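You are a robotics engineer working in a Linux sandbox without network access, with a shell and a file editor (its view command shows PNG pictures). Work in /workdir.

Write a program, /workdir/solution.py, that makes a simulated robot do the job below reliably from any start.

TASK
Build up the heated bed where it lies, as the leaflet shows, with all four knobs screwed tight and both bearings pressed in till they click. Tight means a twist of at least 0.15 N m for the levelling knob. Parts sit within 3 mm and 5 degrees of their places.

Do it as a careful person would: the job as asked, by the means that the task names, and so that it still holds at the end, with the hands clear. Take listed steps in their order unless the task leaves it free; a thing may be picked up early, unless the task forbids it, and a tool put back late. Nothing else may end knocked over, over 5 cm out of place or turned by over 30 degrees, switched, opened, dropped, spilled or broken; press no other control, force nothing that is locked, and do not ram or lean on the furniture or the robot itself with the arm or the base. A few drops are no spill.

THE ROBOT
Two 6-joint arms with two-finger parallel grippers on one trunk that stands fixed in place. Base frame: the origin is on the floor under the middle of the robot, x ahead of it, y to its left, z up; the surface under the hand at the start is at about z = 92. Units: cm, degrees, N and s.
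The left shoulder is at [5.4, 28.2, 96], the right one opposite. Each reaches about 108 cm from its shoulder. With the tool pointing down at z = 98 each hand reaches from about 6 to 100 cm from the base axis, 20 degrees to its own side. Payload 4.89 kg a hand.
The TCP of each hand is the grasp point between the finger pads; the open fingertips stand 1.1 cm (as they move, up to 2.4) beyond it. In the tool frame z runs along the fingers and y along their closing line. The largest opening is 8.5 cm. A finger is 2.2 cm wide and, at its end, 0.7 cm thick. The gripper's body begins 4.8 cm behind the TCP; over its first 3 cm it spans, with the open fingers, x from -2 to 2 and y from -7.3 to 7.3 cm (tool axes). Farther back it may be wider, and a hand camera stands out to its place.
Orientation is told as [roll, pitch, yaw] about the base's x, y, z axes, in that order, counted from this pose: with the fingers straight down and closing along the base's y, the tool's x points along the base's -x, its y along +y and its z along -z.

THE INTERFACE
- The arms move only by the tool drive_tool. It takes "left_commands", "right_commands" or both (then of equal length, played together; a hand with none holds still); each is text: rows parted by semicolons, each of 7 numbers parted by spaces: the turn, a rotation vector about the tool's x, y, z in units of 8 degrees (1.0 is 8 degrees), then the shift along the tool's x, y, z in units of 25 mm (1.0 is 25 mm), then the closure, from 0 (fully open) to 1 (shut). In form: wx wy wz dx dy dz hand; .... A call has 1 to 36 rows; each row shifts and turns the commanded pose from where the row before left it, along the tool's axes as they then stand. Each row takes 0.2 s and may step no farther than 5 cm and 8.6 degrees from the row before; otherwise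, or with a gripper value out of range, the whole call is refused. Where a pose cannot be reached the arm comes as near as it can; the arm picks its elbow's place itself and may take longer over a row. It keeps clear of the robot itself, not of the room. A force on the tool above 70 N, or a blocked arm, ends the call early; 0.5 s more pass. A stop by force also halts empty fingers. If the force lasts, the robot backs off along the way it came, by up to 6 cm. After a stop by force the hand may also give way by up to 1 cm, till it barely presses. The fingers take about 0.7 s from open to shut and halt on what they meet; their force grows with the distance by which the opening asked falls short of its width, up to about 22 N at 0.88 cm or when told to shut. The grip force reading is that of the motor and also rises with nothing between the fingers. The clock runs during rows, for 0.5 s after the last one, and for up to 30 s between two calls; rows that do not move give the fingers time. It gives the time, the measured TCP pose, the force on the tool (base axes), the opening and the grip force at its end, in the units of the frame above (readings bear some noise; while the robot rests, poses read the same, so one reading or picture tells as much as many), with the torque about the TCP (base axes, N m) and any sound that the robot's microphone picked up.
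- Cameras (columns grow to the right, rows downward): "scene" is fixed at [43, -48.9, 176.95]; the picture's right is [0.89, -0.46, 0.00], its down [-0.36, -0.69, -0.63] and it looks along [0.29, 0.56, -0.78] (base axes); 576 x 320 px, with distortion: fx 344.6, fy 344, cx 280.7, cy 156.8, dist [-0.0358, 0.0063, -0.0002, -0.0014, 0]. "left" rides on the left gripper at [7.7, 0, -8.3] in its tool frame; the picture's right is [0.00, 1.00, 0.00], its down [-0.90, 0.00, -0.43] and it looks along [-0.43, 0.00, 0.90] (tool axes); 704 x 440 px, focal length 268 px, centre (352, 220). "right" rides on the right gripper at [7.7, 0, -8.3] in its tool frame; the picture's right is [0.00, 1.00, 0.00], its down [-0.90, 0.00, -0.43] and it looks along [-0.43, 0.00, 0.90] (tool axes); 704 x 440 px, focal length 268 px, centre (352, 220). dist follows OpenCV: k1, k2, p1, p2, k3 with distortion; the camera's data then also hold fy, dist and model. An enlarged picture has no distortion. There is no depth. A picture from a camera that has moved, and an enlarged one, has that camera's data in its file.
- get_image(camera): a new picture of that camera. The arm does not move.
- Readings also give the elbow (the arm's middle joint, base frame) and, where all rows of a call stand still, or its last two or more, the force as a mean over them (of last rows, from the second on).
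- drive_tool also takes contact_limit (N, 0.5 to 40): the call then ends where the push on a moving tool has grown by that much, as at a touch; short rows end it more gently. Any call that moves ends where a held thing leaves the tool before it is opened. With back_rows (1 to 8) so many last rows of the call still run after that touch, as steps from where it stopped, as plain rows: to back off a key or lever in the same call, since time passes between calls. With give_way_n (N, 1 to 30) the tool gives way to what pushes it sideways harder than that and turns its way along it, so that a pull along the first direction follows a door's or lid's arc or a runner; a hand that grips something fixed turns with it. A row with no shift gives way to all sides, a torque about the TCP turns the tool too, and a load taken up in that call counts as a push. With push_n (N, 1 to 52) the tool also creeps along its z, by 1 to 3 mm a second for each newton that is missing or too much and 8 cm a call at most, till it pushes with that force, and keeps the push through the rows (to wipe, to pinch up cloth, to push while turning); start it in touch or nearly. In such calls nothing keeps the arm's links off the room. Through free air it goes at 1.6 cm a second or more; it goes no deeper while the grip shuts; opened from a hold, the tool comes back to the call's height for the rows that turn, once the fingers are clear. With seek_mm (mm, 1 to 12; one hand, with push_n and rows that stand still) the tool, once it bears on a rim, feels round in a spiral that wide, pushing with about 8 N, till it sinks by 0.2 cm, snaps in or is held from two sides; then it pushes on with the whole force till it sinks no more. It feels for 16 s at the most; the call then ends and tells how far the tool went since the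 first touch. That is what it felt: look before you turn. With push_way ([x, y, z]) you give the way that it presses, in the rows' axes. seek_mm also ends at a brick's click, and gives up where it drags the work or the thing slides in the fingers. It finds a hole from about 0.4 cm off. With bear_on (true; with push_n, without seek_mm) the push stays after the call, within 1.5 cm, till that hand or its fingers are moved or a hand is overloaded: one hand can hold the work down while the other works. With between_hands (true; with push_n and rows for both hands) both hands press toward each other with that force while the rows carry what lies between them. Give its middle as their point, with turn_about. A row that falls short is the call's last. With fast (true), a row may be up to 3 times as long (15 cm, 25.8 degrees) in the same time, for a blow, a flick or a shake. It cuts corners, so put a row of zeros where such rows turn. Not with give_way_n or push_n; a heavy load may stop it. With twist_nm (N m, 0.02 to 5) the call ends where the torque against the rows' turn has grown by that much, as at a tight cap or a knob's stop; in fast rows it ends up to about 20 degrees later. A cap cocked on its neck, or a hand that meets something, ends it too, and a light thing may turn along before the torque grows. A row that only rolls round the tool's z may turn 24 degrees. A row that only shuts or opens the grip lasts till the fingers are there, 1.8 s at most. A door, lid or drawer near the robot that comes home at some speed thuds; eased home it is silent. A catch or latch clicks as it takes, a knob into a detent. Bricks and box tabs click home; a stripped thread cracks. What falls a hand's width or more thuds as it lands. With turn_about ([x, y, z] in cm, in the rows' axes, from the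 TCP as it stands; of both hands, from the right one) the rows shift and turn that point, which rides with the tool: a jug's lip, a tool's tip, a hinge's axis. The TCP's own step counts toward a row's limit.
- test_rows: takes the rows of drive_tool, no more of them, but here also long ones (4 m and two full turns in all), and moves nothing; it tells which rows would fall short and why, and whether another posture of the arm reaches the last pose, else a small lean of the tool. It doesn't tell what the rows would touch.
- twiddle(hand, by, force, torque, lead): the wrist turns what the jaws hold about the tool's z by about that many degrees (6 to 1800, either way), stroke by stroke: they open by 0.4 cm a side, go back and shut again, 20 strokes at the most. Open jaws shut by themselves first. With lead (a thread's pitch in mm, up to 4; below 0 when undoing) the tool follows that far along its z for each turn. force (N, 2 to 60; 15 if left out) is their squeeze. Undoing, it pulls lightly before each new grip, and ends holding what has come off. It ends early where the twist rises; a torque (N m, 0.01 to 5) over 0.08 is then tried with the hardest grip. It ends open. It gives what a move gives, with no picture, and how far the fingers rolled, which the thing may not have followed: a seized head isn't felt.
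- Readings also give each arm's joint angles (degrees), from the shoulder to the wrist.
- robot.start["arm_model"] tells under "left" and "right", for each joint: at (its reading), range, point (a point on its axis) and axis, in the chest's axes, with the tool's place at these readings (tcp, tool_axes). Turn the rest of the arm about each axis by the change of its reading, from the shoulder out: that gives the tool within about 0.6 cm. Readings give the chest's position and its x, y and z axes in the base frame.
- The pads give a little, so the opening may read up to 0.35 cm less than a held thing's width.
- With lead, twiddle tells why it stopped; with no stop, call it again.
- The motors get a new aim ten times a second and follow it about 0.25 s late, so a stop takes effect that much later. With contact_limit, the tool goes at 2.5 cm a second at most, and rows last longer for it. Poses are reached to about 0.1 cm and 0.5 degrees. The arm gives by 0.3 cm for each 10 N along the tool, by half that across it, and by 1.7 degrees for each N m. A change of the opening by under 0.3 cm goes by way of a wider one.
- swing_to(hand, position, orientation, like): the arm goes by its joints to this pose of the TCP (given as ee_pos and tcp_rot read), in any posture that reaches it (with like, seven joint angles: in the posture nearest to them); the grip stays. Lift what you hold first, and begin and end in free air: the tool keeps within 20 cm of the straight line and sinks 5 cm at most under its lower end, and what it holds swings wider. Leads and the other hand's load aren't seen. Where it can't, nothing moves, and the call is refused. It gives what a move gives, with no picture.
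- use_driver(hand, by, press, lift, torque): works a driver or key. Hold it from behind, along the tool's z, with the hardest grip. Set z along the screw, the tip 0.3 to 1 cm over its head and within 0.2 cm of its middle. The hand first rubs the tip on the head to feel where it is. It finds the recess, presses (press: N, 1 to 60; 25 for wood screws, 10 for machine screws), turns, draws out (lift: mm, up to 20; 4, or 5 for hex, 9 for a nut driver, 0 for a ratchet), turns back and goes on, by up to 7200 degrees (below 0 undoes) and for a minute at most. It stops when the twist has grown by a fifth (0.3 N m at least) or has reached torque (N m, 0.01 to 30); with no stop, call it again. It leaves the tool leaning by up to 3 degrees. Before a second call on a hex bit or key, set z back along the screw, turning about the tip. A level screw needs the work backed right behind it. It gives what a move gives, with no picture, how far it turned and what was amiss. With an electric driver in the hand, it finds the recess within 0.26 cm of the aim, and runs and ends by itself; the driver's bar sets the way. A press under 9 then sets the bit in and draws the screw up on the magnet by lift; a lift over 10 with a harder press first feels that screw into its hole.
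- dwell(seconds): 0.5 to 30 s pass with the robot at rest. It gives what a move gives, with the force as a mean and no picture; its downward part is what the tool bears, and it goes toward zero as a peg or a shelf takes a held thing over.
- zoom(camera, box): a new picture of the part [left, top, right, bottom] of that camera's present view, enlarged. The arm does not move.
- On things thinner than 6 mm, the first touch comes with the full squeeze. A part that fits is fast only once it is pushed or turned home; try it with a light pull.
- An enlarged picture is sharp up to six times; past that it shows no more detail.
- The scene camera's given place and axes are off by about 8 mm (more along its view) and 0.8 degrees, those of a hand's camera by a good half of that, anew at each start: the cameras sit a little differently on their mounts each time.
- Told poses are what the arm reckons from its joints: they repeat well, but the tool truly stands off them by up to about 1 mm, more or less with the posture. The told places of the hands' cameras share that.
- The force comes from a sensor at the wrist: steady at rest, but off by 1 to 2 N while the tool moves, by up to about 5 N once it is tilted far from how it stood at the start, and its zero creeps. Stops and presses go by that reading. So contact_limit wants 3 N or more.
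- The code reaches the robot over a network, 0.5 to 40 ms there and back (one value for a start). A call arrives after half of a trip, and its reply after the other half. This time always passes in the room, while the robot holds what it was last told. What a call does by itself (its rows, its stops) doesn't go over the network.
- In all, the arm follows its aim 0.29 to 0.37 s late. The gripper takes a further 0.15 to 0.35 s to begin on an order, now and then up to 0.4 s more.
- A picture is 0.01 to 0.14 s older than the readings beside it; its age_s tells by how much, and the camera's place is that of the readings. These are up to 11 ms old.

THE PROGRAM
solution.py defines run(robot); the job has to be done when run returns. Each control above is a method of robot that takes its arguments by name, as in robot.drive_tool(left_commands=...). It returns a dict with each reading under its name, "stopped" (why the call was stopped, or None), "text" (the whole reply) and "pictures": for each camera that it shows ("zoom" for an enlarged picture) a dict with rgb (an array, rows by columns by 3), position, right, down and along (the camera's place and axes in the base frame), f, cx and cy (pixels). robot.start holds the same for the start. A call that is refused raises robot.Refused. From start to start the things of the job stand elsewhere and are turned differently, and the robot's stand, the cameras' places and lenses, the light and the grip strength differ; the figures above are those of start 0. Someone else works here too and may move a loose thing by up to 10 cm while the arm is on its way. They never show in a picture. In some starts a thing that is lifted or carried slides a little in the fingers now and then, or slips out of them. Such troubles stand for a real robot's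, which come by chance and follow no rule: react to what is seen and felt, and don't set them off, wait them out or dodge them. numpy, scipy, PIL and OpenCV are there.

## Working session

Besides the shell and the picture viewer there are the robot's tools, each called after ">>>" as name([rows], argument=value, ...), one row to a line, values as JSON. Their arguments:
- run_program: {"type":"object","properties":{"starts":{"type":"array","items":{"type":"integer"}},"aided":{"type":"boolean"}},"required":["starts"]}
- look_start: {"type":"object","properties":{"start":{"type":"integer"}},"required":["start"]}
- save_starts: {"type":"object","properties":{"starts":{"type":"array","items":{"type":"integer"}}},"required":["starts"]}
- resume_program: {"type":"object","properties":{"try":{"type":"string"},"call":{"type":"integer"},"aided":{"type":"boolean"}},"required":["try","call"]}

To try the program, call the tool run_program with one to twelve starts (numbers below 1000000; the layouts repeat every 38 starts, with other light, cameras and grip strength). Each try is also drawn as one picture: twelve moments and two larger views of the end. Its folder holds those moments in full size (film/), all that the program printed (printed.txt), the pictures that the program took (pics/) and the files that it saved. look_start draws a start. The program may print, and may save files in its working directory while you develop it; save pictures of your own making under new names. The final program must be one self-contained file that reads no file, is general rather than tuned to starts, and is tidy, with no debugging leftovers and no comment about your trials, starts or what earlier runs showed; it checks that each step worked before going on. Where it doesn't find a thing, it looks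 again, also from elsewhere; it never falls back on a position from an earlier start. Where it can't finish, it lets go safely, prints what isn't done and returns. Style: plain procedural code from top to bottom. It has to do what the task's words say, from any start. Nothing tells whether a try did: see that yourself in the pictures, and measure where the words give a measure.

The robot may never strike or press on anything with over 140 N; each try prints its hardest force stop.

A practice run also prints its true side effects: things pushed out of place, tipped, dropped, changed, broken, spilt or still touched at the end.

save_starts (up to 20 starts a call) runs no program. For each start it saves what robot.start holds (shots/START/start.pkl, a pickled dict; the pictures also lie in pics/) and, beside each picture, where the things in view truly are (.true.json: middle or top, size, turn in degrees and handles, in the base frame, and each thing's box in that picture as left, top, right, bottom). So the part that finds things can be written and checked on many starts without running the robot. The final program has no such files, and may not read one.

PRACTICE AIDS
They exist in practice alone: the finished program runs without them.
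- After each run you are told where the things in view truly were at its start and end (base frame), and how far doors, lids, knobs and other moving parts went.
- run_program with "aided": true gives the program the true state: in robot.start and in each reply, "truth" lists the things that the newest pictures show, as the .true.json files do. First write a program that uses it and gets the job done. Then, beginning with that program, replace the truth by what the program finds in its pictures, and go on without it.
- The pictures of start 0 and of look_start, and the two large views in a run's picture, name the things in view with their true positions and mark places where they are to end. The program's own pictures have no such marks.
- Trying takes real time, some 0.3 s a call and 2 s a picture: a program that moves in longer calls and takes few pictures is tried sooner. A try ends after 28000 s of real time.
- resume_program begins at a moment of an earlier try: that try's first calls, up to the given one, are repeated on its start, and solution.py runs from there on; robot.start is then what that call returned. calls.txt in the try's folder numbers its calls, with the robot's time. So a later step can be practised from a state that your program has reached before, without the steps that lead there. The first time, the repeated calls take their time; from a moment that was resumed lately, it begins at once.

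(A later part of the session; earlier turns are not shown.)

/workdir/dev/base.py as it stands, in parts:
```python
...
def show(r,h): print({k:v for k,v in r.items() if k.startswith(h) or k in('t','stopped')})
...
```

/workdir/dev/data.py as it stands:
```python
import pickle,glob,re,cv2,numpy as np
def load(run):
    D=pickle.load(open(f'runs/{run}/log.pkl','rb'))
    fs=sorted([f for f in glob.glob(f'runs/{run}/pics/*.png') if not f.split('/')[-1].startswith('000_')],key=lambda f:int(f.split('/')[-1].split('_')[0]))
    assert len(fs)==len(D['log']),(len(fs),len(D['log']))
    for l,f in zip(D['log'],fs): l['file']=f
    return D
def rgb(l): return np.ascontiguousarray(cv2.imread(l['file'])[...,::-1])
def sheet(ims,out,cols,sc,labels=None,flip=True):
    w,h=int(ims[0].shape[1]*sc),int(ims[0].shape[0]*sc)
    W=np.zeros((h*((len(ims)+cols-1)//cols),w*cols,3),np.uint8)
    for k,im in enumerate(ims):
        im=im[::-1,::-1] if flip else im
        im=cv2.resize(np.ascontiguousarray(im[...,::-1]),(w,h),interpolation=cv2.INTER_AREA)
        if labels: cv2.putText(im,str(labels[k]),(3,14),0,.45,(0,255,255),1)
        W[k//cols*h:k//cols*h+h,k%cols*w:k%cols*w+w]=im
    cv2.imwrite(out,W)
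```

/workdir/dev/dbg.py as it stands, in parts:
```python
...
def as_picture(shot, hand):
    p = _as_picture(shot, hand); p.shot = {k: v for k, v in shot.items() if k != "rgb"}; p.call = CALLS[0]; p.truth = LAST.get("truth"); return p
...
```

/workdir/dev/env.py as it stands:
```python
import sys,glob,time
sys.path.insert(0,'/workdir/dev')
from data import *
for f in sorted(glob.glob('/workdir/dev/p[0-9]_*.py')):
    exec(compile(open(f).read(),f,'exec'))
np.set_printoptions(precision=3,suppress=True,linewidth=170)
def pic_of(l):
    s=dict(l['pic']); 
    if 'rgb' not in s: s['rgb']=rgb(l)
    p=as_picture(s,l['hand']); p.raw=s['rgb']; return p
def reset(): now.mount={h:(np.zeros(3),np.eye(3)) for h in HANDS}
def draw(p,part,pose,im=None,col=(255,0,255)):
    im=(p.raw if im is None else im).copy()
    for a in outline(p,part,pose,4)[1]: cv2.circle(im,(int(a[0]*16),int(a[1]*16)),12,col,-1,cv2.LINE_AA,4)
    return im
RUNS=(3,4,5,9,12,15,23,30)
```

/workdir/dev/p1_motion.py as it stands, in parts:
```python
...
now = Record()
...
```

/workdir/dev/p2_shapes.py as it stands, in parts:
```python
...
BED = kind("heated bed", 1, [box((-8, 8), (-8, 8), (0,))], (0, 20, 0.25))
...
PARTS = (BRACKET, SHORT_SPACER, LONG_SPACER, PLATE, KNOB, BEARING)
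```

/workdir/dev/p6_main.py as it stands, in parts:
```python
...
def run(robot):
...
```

```bash
cd /workdir; grep -v "stroke \|twist" runs/011_start11/log.txt | cut -c1-190 | head -150
```

```text
     5 c4 bed [69.31 -0.46 93.2 ] 0.80
     5 c4   terminals [0.76 0.18 0.23 0.17]
    41 c27 calib left [69.4   0.02 93.2 ] 0.01 [ 0.1  -0.04  0.05] 0.79
    41 c27 calib right [69.35  0.15 93.2 ] 0.01 [ 0.19  0.03 -0.48] 0.78
    41 c27 leaflet {'left': np.float64(20.75), 'right': np.float64(-20.75)}
    44 c30    identify carriage 0.81 true [0.13 0.21 0.05] 0 at [72.43 19.21 93.95] lean 0.49
    44 c31    identify levellin 0.90 true [-0.12  0.28  0.26] 0 at [ 54.98 -30.52  93.86] lean 3.13
    44 c32    identify levellin 0.87 true [ 0.    0.15 -0.  ] 0 at [ 55.2  -12.95  93.6 ] lean 2.61
    44 c33    identify levellin 0.95 true [-0.01  0.11  0.05] 0 at [ 76.09 -21.09  93.65] lean 2.16
    44 c34    identify levellin 0.92 true [-0.24  0.16  0.28] 0 at [ 77.26 -13.74  93.88] lean 2.73
    44 c35    identify long spa 0.95 true [ 0.01  0.09 -0.  ] 0 at [ 60.41 -27.41  93.8 ] lean 0.89
    44 c36    identify long spa 0.95 true [0.07 0.2  0.04] 0 at [59.27 13.   93.84] lean 1.04
    44 c37    identify long spa 0.96 true [ 0.03  0.16 -0.22] 0 at [50.73 -3.64 92.68] lean 0.61
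    44 c38    identify short sp 0.94 true [ 0.34  0.19 -0.19] 0 at [80.94  0.49 93.41] lean 1.81
    44 c39    identify cable br 0.68 true [0.06 0.18 0.07] 0 at [57.96 -1.52 93.77] lean 0.69
    44 c40    identify linear b 0.82 true [-0.06  0.07  0.23] 11 at [67.14 31.07 93.83] lean 0.98
    44 c41    identify linear b 0.82 true [0.02 0.16 0.14] 11 at [74.22 31.16 93.74] lean 0.74
    44 c42    identify cable br 0.61 true [ 9.64 35.1  -1.61] 0 at [67.54 33.4  92.09] lean 94.80
    44 c43    identify cable br 0.65 true [16.37 34.29 -1.09] 0 at [74.27 32.59 92.61] lean 87.09
    44 c44    identify cable br 0.59 true [-2.05 34.96 -0.16] 0 at [55.85 33.26 93.54] lean 140.60
    44 c45    identify cable br 0.55 true [ -2.44 -31.02  -1.28] 0 at [ 55.46 -32.72  92.42] lean 78.04
    44 c46    identify cable br 0.57 true [ 26.24 -29.57   0.35] 0 at [ 84.14 -31.27  94.05] lean 22.79
    51 c49    identify cable br 0.74 true [ 1.75  0.35 -1.37] 0 at [59.65 -1.35 92.33] lean 148.20
    51 c49 survey [('carri', [72.0, 19.0], 0.81), ('level', [55.0, -31.0], 0.9), ('level', [55.0, -13.0], 0.87), ('level', [76.0, -21.0], 0.95), ('level', [77.0, -14.0], 0.92), ('long ', [60
    58 c53    examine cable br 0.75 true [0.08 0.16 0.07] 0 at [57.98 -1.54 93.77] lean 0.95
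    58 c53 plan cable bracket direct left 0.03 tilt 0 0
    66 c56    over cable br 0.88 true [0.14 0.02 0.  ] 0 d [ 0.06 -0.14  0.  ] [-0.   -0.    0.31]
    71 c61    took cable bracket left w 1.59 off [ 0.    0.04 -0.01]
    71 c62    held cable br 0.78 true [0.06 0.05 0.09] 1 d [-0.   -0.02 -0.09] [-0.02 -0.13  0.06]
    71 c62    slid cable br 0.81 true [0.02 0.06 0.19] 1 d [ 0.04 -0.02 -0.18] [-0.02  1.06  0.09]
    75 c65    held cable br 0.74 true [0.11 0.05 0.03] 1 d [ 0.01  0.01 -0.08] [-0.03 -0.31  0.07]
    75 c65    slid cable br 0.74 true [0.07 0.05 0.11] 1 d [ 0.05  0.01 -0.16] [-0.03  0.77  0.06]
    75 c66    bed heated b 0.75 d [ 0.05 -0.13  0.  ] [-0.    0.    0.06]
    82 c70    stop: stopped in row 16 (left hand): the force on the tool changed by as much as was asked; the commanded pose now lies on the row's line, as far along as the tool got 
    82 c70    lowered 0.10 [0.7, -0.6, 1.1]
    86 c73    seated cable br 0.76 true [0.05 0.08 0.2 ] 0 d [ 0.01 -0.04  0.2 ] [ 0.11 -0.04  0.39]
    86 c73 DONE cable bracket
    93 c77    examine short sp 0.93 true [0.14 0.04 0.01] 0 at [80.74  0.34 93.61] lean 0.74
    93 c77 plan short spacer direct left 0.11 tilt 0 0
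    96 c79    over short sp 0.97 true [0.12 0.02 0.  ] 0 d [-0.02 -0.01  0.  ] [0. 0. 0.]
   102 c84    took short spacer left w 1.59 off [-0.03  0.04 -0.05]
   102 c85    held short sp 0.77 true [ 0.15  0.04 -0.03] 2 d [-0.01  0.01 -0.06] [ 0.04 -0.1   0.01]
   102 c85    slid short sp 0.78 true [0.07 0.07 0.09] 2 d [ 0.07  0.01 -0.18] [ 0.04 -0.83  0.  ]
   106 c88    held short sp 0.53 true [ 0.15  0.09 -0.02] 1 d [-0.03  0.01 -0.06] [ 0.03 -0.53  0.  ]
   106 c88    slid short sp 0.55 true [0.04 0.08 0.12] 1 d [ 0.07  0.01 -0.2 ] [ 0.03 -1.58  0.  ]
   106 c89    bed heated b 0.74 d [ 0.03 -0.01  0.  ] [-0.    0.   -0.01]
   111 c93    stop: stopped in row 5 (left hand): the force on the tool changed by as much as was asked; the commanded pose now lies on the row's line, as far along as the tool got 
   111 c93    lowered 2.48 [0.5, 0.1, -0.1]
   119 c94    stop: stopped in row 5 (left hand): it sank and bears again, or is held from two sides; the commanded pose is now the measured one 
   119 c94    sought -0.00 [-0.08  0.21 -2.48] t: 119.0
left_ee_pos: [74.85, 5.69, 96.45]
left_tcp_rot: [-0.6, 0.3, -0.1]
left_wrist_force: [0.2, -1.3, 0.8]
left_mean force: [0.25, -0.05, 3.94]
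left_wrist_to
   122 c97    seated short sp 0.55 true [ 0.2   0.02 -0.18] 0 d [-0.03  0.12 -0.19] [ 0.25 -0.27  0.06]
   122 c97 DONE short spacer
   130 c101    examine long spa 0.93 true [ 0.14 -0.01 -0.01] 0 at [59.34 12.79 93.79] lean 0.64
   130 c101 plan long spacer direct left 0.00 tilt 0 0
   134 c103    over long spa 0.97 true [ 0.12 -0.01  0.  ] 0 d [-0.02 -0.01  0.  ] [ 0. -0. -0.]
   140 c108    took long spacer left w 1.56 off [ 0.    0.04 -0.02]
   140 c109    held long spa 0.80 true [0.08 0.06 0.03] 0 d [ 0.06  0.02 -0.13] [-0.    0.33 -0.01]
   140 c109    slid long spa 0.85 true [-0.05  0.1   0.23] 0 d [ 0.21  0.02 -0.33] [ 0.01 -0.73  0.  ]
   144 c112    held long spa 0.81 true [0.08 0.07 0.11] 0 d [ 0.06  0.03 -0.1 ] [ 0.03  0.12 -0.02]
   144 c112    slid long spa 0.85 true [-0.03  0.13  0.28] 0 d [ 0.18  0.03 -0.28] [ 0.04 -1.06  0.01]
   144 c113    bed heated b 0.64 d [-0.07  0.08  0.  ] [0.   0.   0.43]
   151 c117    lowered 0.05 [0.0, -0.1, 1.9]
   154 c120    seated long spa 0.80 true [0.15 0.04 0.01] 0 d [-0.05 -0.01  0.  ] [0.08 0.26 0.08]
   154 c120 DONE long spacer
   161 c124    examine long spa 0.88 true [ 0.06 -0.03  0.01] 0 at [50.76 -3.83 92.91] lean 0.91
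   161 c124 plan long spacer direct right 0.00 tilt 0 0
   169 c127    over long spa 0.93 true [0.04 0.11 0.  ] 0 d [-0.02  0.14  0.  ] [-0.  0.  0.]
   175 c132    took long spacer right w 1.59 off [0.   0.04 0.05]
   175 c133    held long spa 0.70 true [0.07 0.12 0.02] 0 d [ 0.06  0.01 -0.12] [ 0.03  0.43 -0.01]
   175 c133    slid long spa 0.84 true [-0.16 -0.01  0.38] 0 d [ 0.32  0.03 -0.48] [ 0.01 -0.85 -0.02]
   179 c136    held long spa 0.69 true [-0.01  0.17  0.08] 1 d [ 0.04  0.03 -0.12] [-0.03  0.23 -0.  ]
   179 c136    slid long spa 0.73 true [-0.15  0.09  0.31] 1 d [ 0.21  0.03 -0.34] [-0.01 -0.82 -0.01]
   179 c137    bed heated b 0.63 d [-0.08  0.07  0.  ] [-0.   -0.   -0.02]
   184 c139    stop: stopped in row 16 (right hand): the force on the tool changed by as much as was asked; the commanded pose now lies on the row's line, as far along as the tool got 
   184 c139    lowered 0.06 [0.3, 0.6, 1.4]
   187 c142    seated long spa 0.74 true [0.03 0.1  0.11] 0 d [-0.01 -0.02  0.11] [ 0.05 -0.51 -0.04]
   187 c142 DONE long spacer
   195 c146    examine long spa 0.93 true [0.11 0.11 0.07] 0 at [ 60.51 -27.39  93.87] lean 0.64
   195 c146 plan long spacer direct right 0.00 tilt 0 0
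   198 c148    over long spa 0.96 true [0.1 0.1 0. ] 0 d [-0.01 -0.02  0.  ] [-0.  0. -0.]
   204 c153    took long spacer right w 1.56 off [-0.05 -0.07 -0.08]
   204 c154    held long spa 0.78 true [0.11 0.09 0.13] 0 d [-0.02  0.05 -0.12] [ 0.04  0.34 -0.  ]
   204 c154    slid long spa 0.83 true [0.02 0.09 0.27] 0 d [ 0.08  0.05 -0.26] [ 0.02 -0.22 -0.  ]
   208 c157    held long spa 0.65 true [ 0.06  0.13 -0.1 ] 1 d [-0.1   0.03 -0.07] [ 0.02 -0.03  0.  ]
   208 c157    slid long spa 0.68 true [-0.05  0.1   0.07] 1 d [ 0.01  0.04 -0.25] [ 0.01 -0.48 -0.  ]
   208 c158    bed heated b 0.71 d [0.   0.07 0.  ] [ 0.   0.  -0.1]
   212 c161    stop: stopped in row 6 (right hand): the force on the tool changed by as much as was asked; the commanded pose now lies on the row's line, as far along as the tool got 
   212 c161    lowered 2.76 [0.9, 0.3, 0.0]
   221 c162    stop: stopped in row 5 (right hand): it sank and bears again, or is held from two sides; the commanded pose is now the measured one 
   221 c162    sought -0.08 [ 0.29 -0.18 -2.84] t: 221.0
left_ee_pos: [42.1, 40.01, 119.97]
left_tcp_rot: [-0.1, 0.2, -0.3]
left_wrist_force: [0.4, -0.3, -0.5]
left_mean force: [-0.01, 0.1, -0.35]
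left_wrist_
   224 c165    seated long spa 0.61 true [-0.16  0.23  0.39] 0 d [ 0.04 -0.12  0.38] [ 0.69 -0.9  -0.02]
   224 c165 TROUBLE the long spacer does not look seated
   232 c170    examine long spa 0.65 true [-0.    0.21  0.15] 0 at [75.   -5.39 94.25] lean 1.87
   235 c172    examine long spa 0.64 true [0.   0.2  0.18] 0 at [75.   -5.4  94.28] lean 2.56
   235 c172 plan long spacer direct left 0.00 tilt 0 0
   244 c175    over long spa 0.74 true [0.03 0.13 0.18] 0 d [ 0.03 -0.07  0.  ] [ 0.  0. -0.]
   250 c180    took long spacer left w 1.59 off [0.04 0.02 0.01]
   250 c181    held long spa 0.73 true [-0.01  0.06  0.2 ] 0 d [ 0.05 -0.   -0.02] [-0.03  0.68  0.  ]
   250 c181    slid long spa 0.74 true [-0.01  0.07  0.21] 0 d [ 0.06  0.   -0.04] [-0.02  1.25  0.  ]
   253 c184    held long spa 0.80 true [0.06 0.07 0.11] 0 d [-0.    0.02 -0.01] [-0.02 -0.76  0.  ]
   253 c184    slid long spa 0.81 true [0.04 0.09 0.16] 0 d [ 0.03  0.02 -0.06] [-0.01 -1.47  0.  ]
   253 c185    bed heated b 0.66 d [ 0.19 -0.25 -0.  ] [0.   0.   0.18]
   259 c188    stop: stopped in row 16 (left hand): the force on the tool changed by as much as was asked; the commanded pose now lies on the row's line, as far along as the tool got 
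   259 c188    lowered 0.17 [-0.3, -0.5, 0.7]
   262 c191    seated long spa 0.70 true [0.08 0.05 0.03] 0 d [-0.02  0.03  0.02] [ 0.59 -0.09  0.  ]
   262 c191 DONE long spacer
   270 c195    examine carriage 0.77 true [0.14 0.03 0.04] 0 at [72.44 19.03 93.94] lean 0.63
   270 c195 plan carriage plate direct left 0.07 tilt 0 0
   273 c197    over carriage 0.80 true [0.12 0.03 0.05] 0 d [-0.02  0.01  0.  ] [-0.   -0.   -0.03]
   280 c202    took carriage plate left w 3.20 off [-0.02  0.06 -0.  ]
   280 c203    held carriage 0.68 true [0.09 0.08 0.  ] 0 d [ 0.02 -0.02 -0.05] [ 0.01 -0.19 -0.14]
   280 c203    slid carriage 0.68 true [0.08 0.08 0.02] 0 d [ 0.02 -0.02 -0.07] [ 0.01 -0.54 -0.14]
   284 c206    held carriage 0.68 true [0.13 0.01 0.04] 1 d [-0.03  0.   -0.05] [-0.02  0.09  0.  ]
   284 c206    slid carriage 0.69 true [0.13 0.01 0.06] 1 d [-0.03  0.   -0.07] [-0.01 -0.6   0.03]
   284 c207    bed heated b 0.64 d [ 0.01 -0.02 -0.  ] [-0.    0.    0.05]
   289 c211    stop: stopped in row 8 (left hand): the force on the tool changed by as much as was asked; the commanded pose now lies on the row's line, as far along as the tool got 
   289 c211    lowered 0.06 [0.6, -0.1, 0.9]
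   292 c214    seated carriage 0.84 true [0.12 0.04 0.12] 0 d [-0.05 -0.02  0.07] [-0.05 -0.34  0.18]
   292 c214 DONE carriage plate
   303 c219    examine levellin 0.88 true [0.06 0.14 0.06] 0 at [ 55.26 -12.96  93.66] lean 1.93
   303 c219 plan levelling knob direct left 0.05 tilt 0 0
   311 c222    over levellin 0.86 true [0.13 0.   0.  ] 0 d [ 0.07 -0.14  0.  ] [ 0.  0. -0.]
   318 c227    took levelling knob left w 3.28 off [-0.03 -0.03  0.06]
   318 c228    held levellin 0.84 true [ 0.16 -0.02  0.01] 1 d [-0.05  0.01 -0.  ] [ 0.    0.16 -0.  ]
   318 c228    slid levellin 0.84 true [ 0.19 -0.04 -0.04] 1 d [-0.09  0.01  0.04] [ 0.    0.05 -0.  ]
   322 c231    held levellin 0.68 true [0.14 0.01 0.03] 0 d [-0.03  0.    0.02] [ 0.01  0.16 -0.  ]
   322 c231    slid levellin 0.70 true [ 0.56 -0.1  -0.2 ] 0 d [-0.47 -0.    0.25] [-0.  12.3  0. ]
   322 c232    bed heated b 0.54 d [-0.04  0.02  0.  ] [0.   0.   0.04]
   326 c235    lowered -0.06 [0.2, -0.2, 1.0]
   331 c239    seated levellin 0.71 true [ 0.09  0.04 -0.03] 0 d [ 0.01  0.01 -0.03] [0.05 0.18 0.02]
   331 c239    strokes {'hand': 'right', 'tilt': 0, 'first': np.float64(183.90932619621975), 'last': np.float64(-146.09067380378025)}
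   341 c242    bed heated b 0.68 d [-0.04  0.15  0.  ] [ 0.    0.   -0.17]
   341 c243    seated levellin 0.70 true [0.03 0.15 0.01] 0 d [-0.   -0.01  0.51] [-0.23  0.12 -0.01]
   445 c301    stop: stopped in row 5 (right hand): the torque grew by the amount asked; the commanded pose is now the measured one 
   460 c315    seated levellin 0.79 true [0.02 0.07 0.11] 0 d [-0.    0.01  0.1 ] [ 0.02 -0.31  0.02]
   460 c315 DONE levelling knob
   470 c319    examine levellin 0.91 true [0.05 0.15 0.05] 0 at [ 77.55 -13.75  93.65] lean 2.07
   470 c319 plan levelling knob direct right 0.05 tilt 0 0
   474 c321    over levellin 0.88 true [0.09 0.16 0.  ] 0 d [0.04 0.01 0.  ] [-0.  0.  0.]
   478 c324    took levelling knob right w 3.32 off [-0.03  0.04 -0.01]
```

View /workdir/runs/011_start11/film.png

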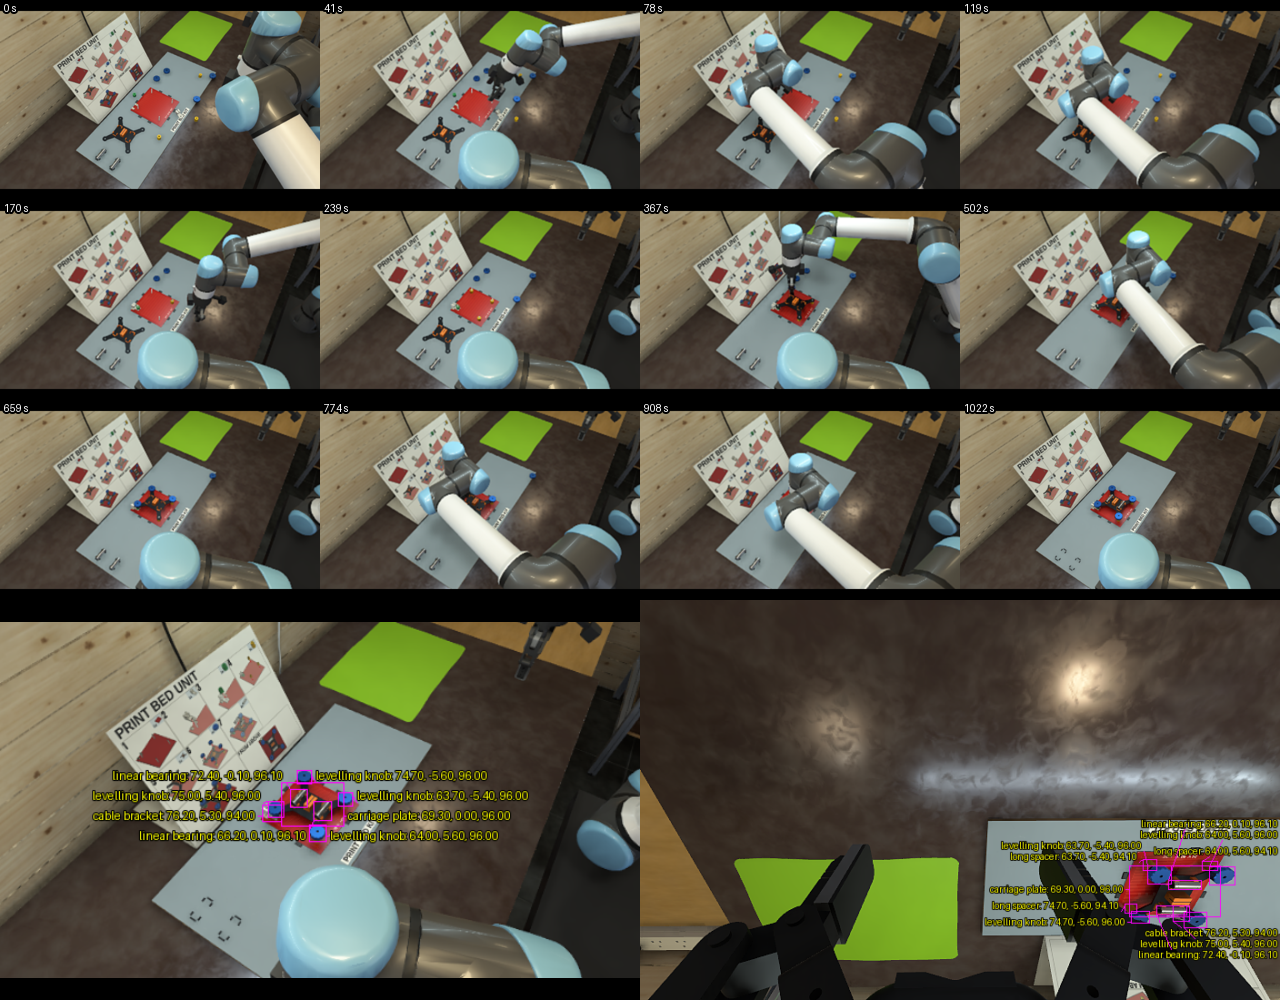

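```bash
cd /workdir; awk 'NR>140' runs/011_start11/log.txt | grep -v "^left_\|^right_" | cut -c1-150 | sed -n '1,200p'
```

```text
   331 c239    strokes {'hand': 'right', 'tilt': 0, 'first': np.float64(183.90932619621975), 'last': np.float64(-146.09067380378025)}
   341 c242    bed heated b 0.68 d [-0.04  0.15  0.  ] [ 0.    0.   -0.17]
   341 c243    seated levellin 0.70 true [0.03 0.15 0.01] 0 d [-0.   -0.01  0.51] [-0.23  0.12 -0.01]
   356 c254       stroke 96 96 0.03 [0.1, 0.4, 3.9] 3.25
   367 c261       stroke 330 426 0.04 [0.8, 0.4, -0.2] 3.25
   380 c268       stroke 330 756 -0.01 [0.2, 0.5, 0.3] 3.25
   393 c275       stroke 330 1086 -0.03 [0.2, 1.0, 0.3] 3.25
   407 c282       stroke 330 1416 -0.00 [1.6, 0.2, -0.8] 3.25
   419 c287       stroke 330 1746 -0.02 [0.4, 0.9, 0.0] 3.25
   434 c294       stroke 330 2076 -0.03 [0.0, 1.2, 0.3] 3.25
   445 c301    stop: stopped in row 5 (right hand): the torque grew by the amount asked; the commanded pose is now the measured one 
   445 c301       stroke 54 2129 -0.09 [0.9, 0.7, -0.4] 3.25
   453 c308       twist 5 0.12
   454 c309       twist 10 0.15
   455 c310       twist 15 0.18
   456 c311       twist 20 0.27
   457 c312       twist 25 0.28
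   460 c315    seated levellin 0.79 true [0.02 0.07 0.11] 0 d [-0.    0.01  0.1 ] [ 0.02 -0.31  0.02]
   460 c315 DONE levelling knob
   470 c319    examine levellin 0.91 true [0.05 0.15 0.05] 0 at [ 77.55 -13.75  93.65] lean 2.07
   470 c319 plan levelling knob direct right 0.05 tilt 0 0
   474 c321    over levellin 0.88 true [0.09 0.16 0.  ] 0 d [0.04 0.01 0.  ] [-0.  0.  0.]
   478 c324    took levelling knob right w 3.32 off [-0.03  0.04 -0.01]
   478 c325    held levellin 0.86 true [ 0.11  0.11 -0.  ] 2 d [-0.02  0.    0.  ] [-0.    0.26  0.01]
   478 c325    slid levellin 0.87 true [ 0.09  0.1  -0.  ] 2 d [-0.  0.  0.] [-0.    0.66  0.  ]
   482 c328    held levellin 0.84 true [0.06 0.18 0.01] 1 d [-0.02  0.02  0.  ] [ 0.01 -0.13  0.01]
   482 c328    slid levellin 0.85 true [ 0.11  0.2  -0.05] 1 d [-0.07  0.01  0.07] [ 0.01 -0.8   0.01]
   482 c329    bed heated b 0.55 d [0.03 0.12 0.  ] [ 0.   -0.   -0.52]
   487 c333    stop: stopped in row 5 (right hand): the force on the tool changed by as much as was asked; the commanded pose now lies on the row's li
   487 c333    lowered -0.00 [1.2, 0.5, 0.1]
   492 c337    seated levellin 0.74 true [0.09 0.12 0.02] 0 d [-0.02 -0.03  0.02] [-0.07  0.09  0.02]
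   492 c337    strokes {'hand': 'left', 'tilt': 0, 'first': np.float64(134.77779168273247), 'last': np.float64(-189.22220831726753)}
   501 c340    bed heated b 0.66 d [ 0.02 -0.11 -0.  ] [-0.  0.  0.]
   501 c341    seated levellin 0.74 true [ 0.12  0.01 -0.01] 0 d [-0.   -0.02  0.49] [0.05 0.16 0.02]
   515 c352       stroke 96 96 0.02 [-2.9, -1.4, 3.1] 3.25
   525 c357       stroke 324 420 0.02 [-0.7, 0.4, -0.6] 3.25
   537 c364       stroke 324 744 -0.00 [-0.6, 0.9, -0.1] 3.28
   550 c371       stroke 324 1068 -0.03 [0.6, 0.2, -0.2] 3.35
   562 c378       stroke 324 1392 -0.00 [0.4, 0.7, -0.6] 3.35
   576 c385       stroke 324 1716 0.01 [0.3, 0.2, -1.2] 3.32
   590 c392       stroke 324 2040 0.02 [-3.2, -0.9, -0.5] 3.25
   602 c399    stop: stopped in row 8 (left hand): the torque grew by the amount asked; the commanded pose is now the measured one 
   602 c399       stroke 101 2142 -0.12 [1.1, 0.5, -0.8] 3.25
   610 c406       twist 5 0.18
   612 c407       twist 10 0.12
   612 c408       twist 15 0.03
   614 c409       twist 20 0.20
   614 c410       twist 25 0.19
   616 c411       twist 30 0.23
   616 c412       twist 35 0.33
   620 c415    seated levellin 0.75 true [0.09 0.03 0.01] 0 d [-0.04 -0.    0.01] [-0.13 -0.29  0.04]
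   620 c415 DONE levelling knob
   631 c420    examine levellin 0.88 true [0.06 0.12 0.07] 0 at [ 76.16 -21.08  93.67] lean 2.38
   631 c420 plan levelling knob direct right 0.05 tilt 0 0
   635 c422    over levellin 0.87 true [0.09 0.14 0.  ] 0 d [0.03 0.02 0.  ] [ 0.  0. -0.]
   639 c425    took levelling knob right w 3.35 off [ 0.02  0.03 -0.  ]
   639 c426    held levellin 0.83 true [ 0.13  0.1  -0.  ] 1 d [-0.04  0.02  0.01] [ 0.01  0.1  -0.  ]
   639 c426    slid levellin 0.83 true [ 0.19  0.11 -0.08] 1 d [-0.1   0.02  0.08] [ 0.   -0.52  0.  ]
   643 c429    held levellin 0.61 true [ 0.07  0.17 -0.02] 1 d [-0.05  0.01  0.02] [-0.    0.22 -0.  ]
   643 c429    slid levellin 0.66 true [ 0.43  0.37 -0.34] 1 d [-0.46  0.01  0.34] [0.   7.71 0.  ]
   643 c430    bed heated b 0.60 d [-0.1   0.07  0.  ] [ 0.    0.   -0.74]
   648 c434    lowered -0.09 [0.8, 0.9, -0.5]
   654 c438    seated levellin 0.69 true [ 0.02  0.13 -0.06] 0 d [ 0.01  0.02 -0.06] [ 0.07  0.08 -0.05]
   654 c438    strokes {'hand': 'left', 'tilt': 0, 'first': np.float64(146.15598016831763), 'last': np.float64(-183.84401983168237)}
   663 c441    bed heated b 0.62 d [ 0.09 -0.14  0.  ] [-0.    0.    0.38]
   663 c442    seated levellin 0.70 true [ 0.07  0.02 -0.04] 0 d [0.01 0.02 0.46] [0.16 0.15 0.04]
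   678 c453       stroke 96 96 0.02 [-0.2, 0.3, 3.9] 3.25
   688 c458       stroke 330 426 -0.03 [-0.5, 0.8, -0.5] 3.25
   702 c465       stroke 330 756 -0.04 [-0.5, -0.2, -1.1] 3.25
   716 c472       stroke 330 1087 -0.02 [-0.6, -1.1, -0.1] 3.25
   729 c478       stroke 330 1417 -0.03 [-0.8, 0.4, -0.4] 3.25
   743 c485       stroke 330 1747 -0.00 [-3.1, 0.4, 0.2] 3.25
   758 c492       stroke 330 2077 -0.01 [0.5, 0.7, 0.0] 3.25
   769 c499    stop: stopped in row 5 (left hand): the torque grew by the amount asked; the commanded pose is now the measured one 
   769 c499       stroke 66 2143 -0.14 [-0.2, 1.1, -0.2] 3.25
   775 c504       twist 5 0.08
   776 c505       twist 10 0.11
   777 c506       twist 15 0.12
   778 c507       twist 20 0.14
   779 c508       twist 25 0.11
   780 c509       twist 30 0.13
   781 c510       twist 35 0.17
   782 c511       twist 40 0.20
   783 c512       twist 45 0.21
   784 c513       twist 50 0.24
   785 c514       twist 55 0.26
   786 c515       twist 60 0.31
   789 c518    seated levellin 0.72 true [ 0.13  0.1  -0.11] 0 d [ 0.07 -0.01 -0.12] [0.03 0.18 0.08]
   789 c518 DONE levelling knob
   800 c523    examine levellin 0.88 true [0.11 0.12 0.05] 0 at [ 55.21 -30.68  93.65] lean 2.09
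   800 c523 plan levelling knob direct right 0.42 tilt 0 0
   805 c525    over levellin 0.84 true [0.15 0.07 0.  ] 0 d [ 0.04 -0.04  0.  ] [ 0. -0.  0.]
   812 c530    took levelling knob right w 3.35 off [-0.02  0.06  0.06]
   812 c531    held levellin 0.82 true [ 0.14 -0.01 -0.01] 0 d [-0.02  0.02  0.01] [ 0.01  0.34 -0.  ]
   812 c531    slid levellin 0.83 true [ 0.15 -0.03 -0.02] 0 d [-0.03  0.02  0.03] [ 0.01  0.77 -0.  ]
   818 c534    held levellin 0.74 true [0.02 0.13 0.01] 0 d [-0.    0.03  0.02] [0.02 0.34 0.  ]
   818 c534    slid levellin 0.75 true [ 0.04  0.16 -0.04] 0 d [-0.04  0.03  0.07] [0.02 0.45 0.  ]
   818 c535    bed heated b 0.38 d [-0.04  0.07  0.  ] [ 0.   -0.   -0.62]
   822 c539    lowered -0.05 [-1.3, 2.4, 1.5]
   828 c543    seated levellin 0.78 true [-0.02  0.18  0.01] 0 d [0.   0.05 0.01] [-0.3   0.2  -0.01]
   828 c543    strokes {'hand': 'left', 'tilt': 0, 'first': np.float64(141.96288378801162), 'last': np.float64(-182.03711621198838)}
   837 c546    bed heated b 0.55 d [ 0.06 -0.1  -0.  ] [ 0.    0.   -0.19]
   837 c547    seated levellin 0.83 true [ 0.07  0.05 -0.06] 0 d [0.01 0.01 0.43] [0.33 0.11 0.05]
   850 c556       stroke 96 96 0.01 [-2.5, -1.0, 4.7] 3.32
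   861 c563       stroke 324 420 -0.01 [-0.3, -0.2, -0.2] 3.28
   875 c570       stroke 324 744 -0.03 [0.2, 0.1, -0.6] 3.32
   887 c575       stroke 324 1068 -0.05 [0.0, -0.2, -0.4] 3.35
   901 c582       stroke 324 1393 -0.02 [-0.9, 1.0, -0.7] 3.32
   912 c587       stroke 324 1717 -0.02 [-0.3, 0.1, 0.0] 3.28
   928 c594       stroke 324 2041 -0.04 [0.3, 1.2, 0.1] 3.28
   939 c599    stop: stopped in row 8 (left hand): the torque grew by the amount asked; the commanded pose is now the measured one 
   939 c599       stroke 90 2131 -0.03 [0.0, 0.4, -0.5] 3.28
   947 c606       twist 5 0.22
   948 c607       twist 10 0.26
   949 c608       twist 15 0.37
   953 c611    seated levellin 0.72 true [0.07 0.05 0.03] 0 d [0.01 0.01 0.02] [-0.06 -0.17 -0.02]
   953 c611 DONE levelling knob
   963 c615    examine linear b 0.81 true [ 0.13  0.09 -0.09] 12 at [74.33 31.09 93.61] lean 4.79
   963 c615 plan linear bearing direct left 0.05 tilt 0 0
   966 c617    over linear b 0.72 true [ 0.08  0.03 -0.05] 12 d [-0.05 -0.06  0.  ] [-0.    0.    3.08]
   973 c622    took linear bearing left w 4.52 off [-0.06  0.07  0.03]
   973 c623    held linear b 0.69 true [ 0.17  0.1  -0.01] 13 d [-0.1  -0.01  0.06] [ 0.04  0.16 -0.16]
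   973 c623    slid linear b 0.72 true [ 0.2   0.09 -0.05] 13 d [-0.12 -0.01  0.1 ] [ 0.05  0.95 -0.21]
   977 c626    held linear b 0.73 true [0.15 0.03 0.03] 14 d [-0.09 -0.01  0.02] [ 0.07  0.17 -0.25]
   977 c626    slid linear b 0.76 true [ 0.19  0.02 -0.02] 14 d [-0.13 -0.02  0.07] [ 0.06  2.36 -0.23]
   977 c627    bed heated b 0.46 d [-0.01 -0.03  0.  ] [0.   0.   0.11]
   980 c631    HEARD snap
   983 c631    pressed -0.01 snap [3.2, 0.2, 3.9]
   987 c634    seated linear b 0.90 true [0.12 0.06 0.01] 14 d [-0.01  0.04  0.05] [-0.16  0.   -0.08]
   987 c634 DONE linear bearing
   994 c638    examine linear b 0.84 true [ 0.11  0.05 -0.05] 12 at [67.31 31.05 93.65] lean 1.22
   994 c638 plan linear bearing direct left 0.05 tilt 0 0
   997 c640    over linear b 0.74 true [ 0.11  0.02 -0.05] 12 d [-0.   -0.04  0.  ] [ 0.    0.   -0.31]
  1003 c645    took linear bearing left w 4.48 off [-0.05  0.02 -0.01]
  1003 c646    held linear b 0.70 true [ 0.16  0.03 -0.01] 12 d [-0.06 -0.02  0.06] [ 0.01  0.15 -0.01]
  1003 c646    slid linear b 0.71 true [ 0.2   0.02 -0.06] 12 d [-0.1  -0.02  0.12] [-0.    2.63  0.  ]
  1008 c649    held linear b 0.84 true [ 0.15 -0.02 -0.02] 13 d [-0.03  0.    0.01] [ 0.    0.46 -0.  ]
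  1008 c649    slid linear b 0.84 true [ 0.16 -0.02 -0.04] 13 d [-0.04  0.    0.03] [-0.    7.62  0.  ]
  1008 c650    bed heated b 0.25 d [ 0.01  0.03 -0.  ] [ 0.    0.   -0.09]
  1011 c654    HEARD snap
  1014 c654    pressed 0.02 snap [-0.3, 1.7, 5.8]
  1017 c657    seated linear b 0.91 true [ 0.12 -0.01  0.03] 13 d [-0.02  0.01  0.08] [-0.03 -0.01  0.1 ]
  1017 c657 DONE linear bearing
```

```bash
cd /workdir; ls runs/011_start11/pics | head -8; cat > dev/rec.py <<'E'
exec(open('/workdir/dev/env.py').read())
import os
K={p.name:p for p in PARTS+(BED,)}
def note(*a): pass
def record(*a): pass
def load_log(run):
    L=pickle.load(open(f'/workdir/runs/{run}/log.pkl','rb'))
    for l in L: l['run']=run
    return L
def pics_of(l):
    now.mount=l['mount']; out=[]
    for call,hand,shot in l['pics']:
        f=glob.glob(f"/workdir/runs/{l['run']}/pics/{call:03d}_*.png")
        s=dict(shot); s['rgb']=np.ascontiguousarray(cv2.imread(f[0])[...,::-1]); p=as_picture(s,hand); p.raw=s['rgb']; p.call=call; out.append(p)
    return out
E
cat > dev/show.py <<'E'
# show.py out run:call[:tag] ...
exec(open('/workdir/dev/rec.py').read())
ims=[];labels=[]
for a in sys.argv[2:]:
    run,call,*tag=a.split(':'); L=load_log(run)
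    ls=[l for l in L if l['pics'][-1][0]==int(call) and (not tag or l['tag']==tag[0])]
    l=ls[0]
    for p in pics_of(l):
        im=p.raw
        if l['ref'] is not None: im=draw(p,K[l['part']],l['ref'],im,(0,255,0))
        ims.append(draw(p,K[l['part']],l['pose'],im)); labels.append(f"{run[-6:]} {p.call} {l['tag']} {l['score']:.2f}")
sheet(ims,sys.argv[1],2 if len(ims)<=4 else 3,1.0 if len(ims)<=4 else .7,labels)
E
python dev/show.py pics/a.png 011_start11:133:slid 011_start11:88:slid 011_start11:231:slid 011_start11:165; grep -n "TROUBLE" -B22 runs/011_start33/log.txt | grep -v "left_\|right_" | cut -c1-170
```

```text
000_left.json
000_left.png
000_right.json
000_right.png
000_scene.json
000_scene.png
003_left.json
003_left.png
67-   157 c116    lowered 3.23 [-0.4, -0.1, 0.3]
68-   161 c117    stop: stopped in row 5 (right hand): it sank and bears again, or is held from two sides; the commanded pose is now the measured one 
69-   161 c117    sought 0.37 [-0.02  0.   -2.86] t: 161.3
75-   162 c118    stop: stopped in row 3 (right hand): the force on the tool changed by as much as was asked; the commanded pose now lies on the row's line, as far along 
76-   166 c121    held long spa 0.79 true [-0.12 -0.11  0.3 ] 1 d [0.03 0.03 0.02] [-0.02 -0.09 -0.01]
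77-   166 c121    slid long spa 0.79 true [-0.13 -0.11  0.32] 1 d [ 0.05  0.03 -0.  ] [-0.02 -0.22 -0.01]
78-   166 c122    bed heated b 0.46 d [-0.01  0.04  0.  ] [ 0.   -0.    0.09]
79-   168 c124    stop: stopped in row 4 (right hand): the force on the tool changed by as much as was asked; the commanded pose now lies on the row's line, as far along 
80-   168 c124    lowered 3.28 [-0.4, 0.0, 0.8]
81-   175 c125    stop: stopped in row 5 (right hand): it sank and bears again, or is held from two sides; the commanded pose is now the measured one 
82-   175 c125    sought 0.35 [-0.18 -0.12 -2.93] t: 175.3
88-   176 c126    stop: stopped in row 2 (right hand): the force on the tool changed by as much as was asked; the commanded pose now lies on the row's line, as far along 
89:   178 c127 TROUBLE the long spacer did not go homeTraceback (most recent call last):
  File "/workdir/dev/show.py", line 8, in <module>
    for p in pics_of(l):
             ~~~~~~~^^^
  File "<string>", line 14, in pics_of
IndexError: list index out of range
```

View /workdir/pics/a.png

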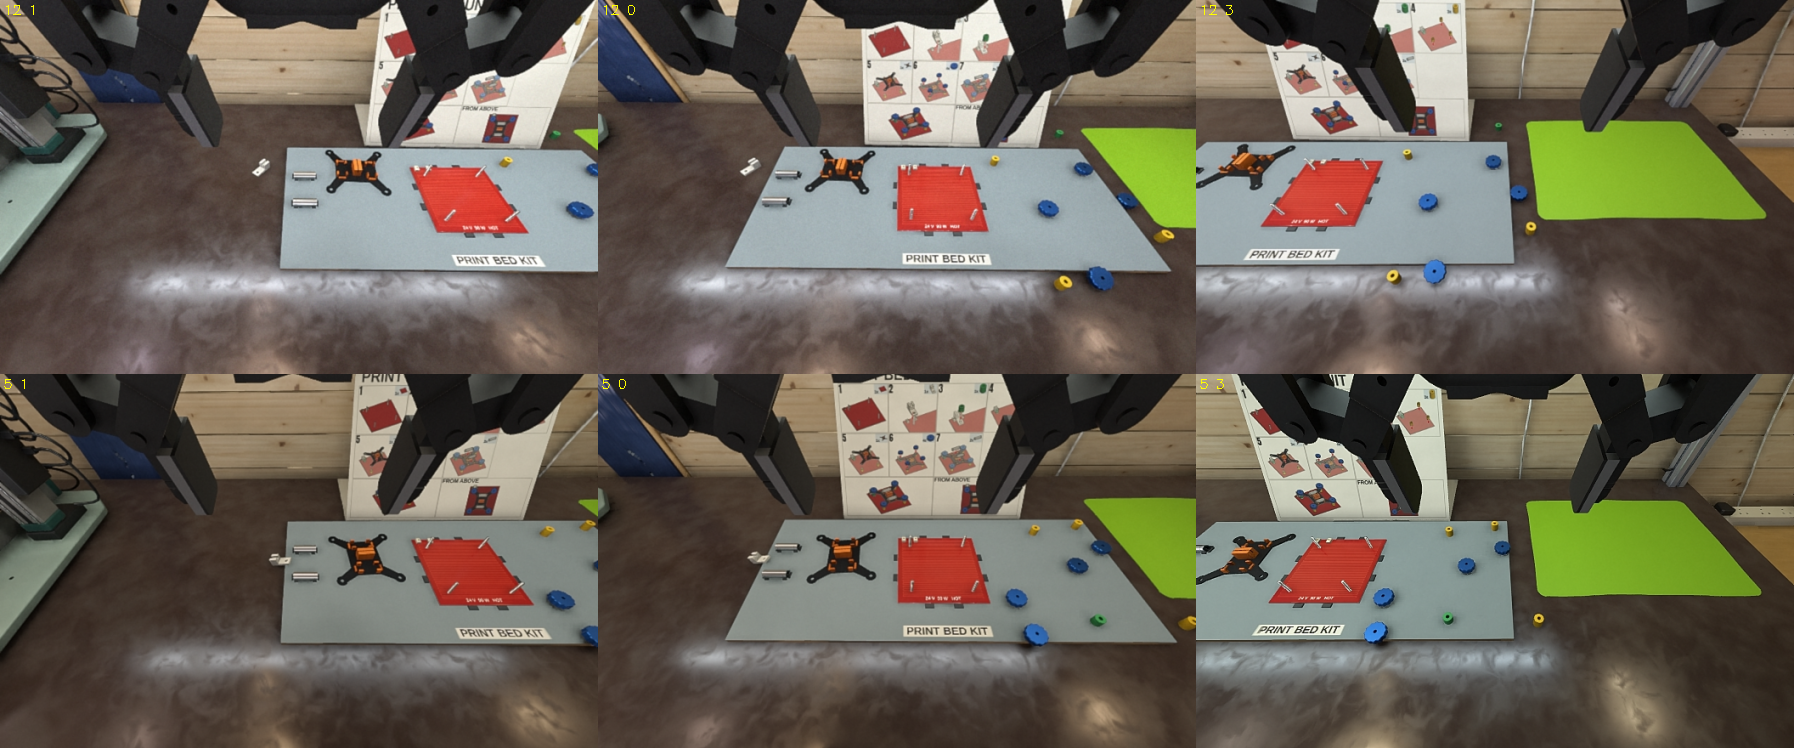

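```bash
cd /workdir; ls runs/011_start11/pics | grep png | tr '\n' ' ' | cut -c1-900; echo; ls runs/011_start11/pics | wc -l; ls runs/011_start11; sed -n '1,6p;130,135p' runs/011_start11/calls.txt | cut -c1-150
```

```text
000_left.png 000_right.png 000_scene.png 003_left.png 004_zoom.png 007_left.png 008_zoom.png 010_zoom.png 013_zoom.png 015_zoom.png 018_zoom.png 022_right.png 023_zoom.png 025_zoom.png 028_zoom.png 030_zoom.png 033_zoom.png 035_right.png 036_zoom.png 037_zoom.png 038_zoom.png 039_zoom.png 040_zoom.png 041_zoom.png 042_zoom.png 043_zoom.png 044_zoom.png 045_zoom.png 046_zoom.png 047_zoom.png 049_zoom.png 050_zoom.png 051_zoom.png 052_zoom.png 053_zoom.png 055_right.png 056_zoom.png 059_zoom.png 061_zoom.png 065_zoom.png 072_zoom.png 076_zoom.png 077_zoom.png 086_zoom.png 089_zoom.png 091_zoom.png 094_zoom.png 101_zoom.png 104_zoom.png 105_zoom.png 115_zoom.png 118_zoom.png 120_zoom.png 123_zoom.png 129_zoom.png 133_zoom.png 134_zoom.png 142_zoom.png 144_zoom.png 147_zoom.png 150_zoom.png 157_zoom.png 160_zoom.png 161_zoom.png 167_zoom.png 170_zoom.png 172_zoom.png 174_zoom.png 181_zoom.pn

282
calls.txt
film
film.png
log.pkl
log.txt
pics
printed.txt
solution.py
state120.pkl
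state142.pkl
state191.pkl
state214.pkl
state315.pkl
state415.pkl
state518.pkl
state611.pkl
state634.pkl
state657.pkl
state658.pkl
state73.pkl
state97.pkl
1 2.4 s drive_tool
2 4.8 s drive_tool
3 4.8 s get_image
4 4.9 s zoom
5 6.8 s drive_tool
6 6.8 s get_image
130 172.2 s drive_tool
131 173.8 s drive_tool
132 175.0 s drive_tool
133 175.0 s zoom
134 176.5 s drive_tool
135 178.7 s drive_tool
```

```bash
cd /workdir; python - <<'E'
s=open('dev/rec.py').read()
s=s.replace("""        f=glob.glob(f"/workdir/runs/{l['run']}/pics/{call:03d}_*.png")\n""","""        f=[files_of(l['run'])[call]]\n""")
s=s.replace("def pics_of","""@functools.lru_cache(None)
def files_of(run):
    fs=sorted([f for f in glob.glob(f'/workdir/runs/{run}/pics/*.png') if not f.split('/')[-1].startswith('000_')],key=lambda f:int(f.split('/')[-1].split('_')[0]))
    cs=[int(l.split()[0]) for l in open(f'/workdir/runs/{run}/calls.txt') if l.split()[3] in('zoom','get_image')]
    assert len(fs)==len(cs),(len(fs),len(cs))
    return dict(zip(cs,fs))
def pics_of""")
open('dev/rec.py','w').write(s)
E
python dev/show.py pics/a.png 011_start11:133:slid 011_start11:88:slid 011_start11:231:slid 011_start11:165
```

```text
(no output)
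```

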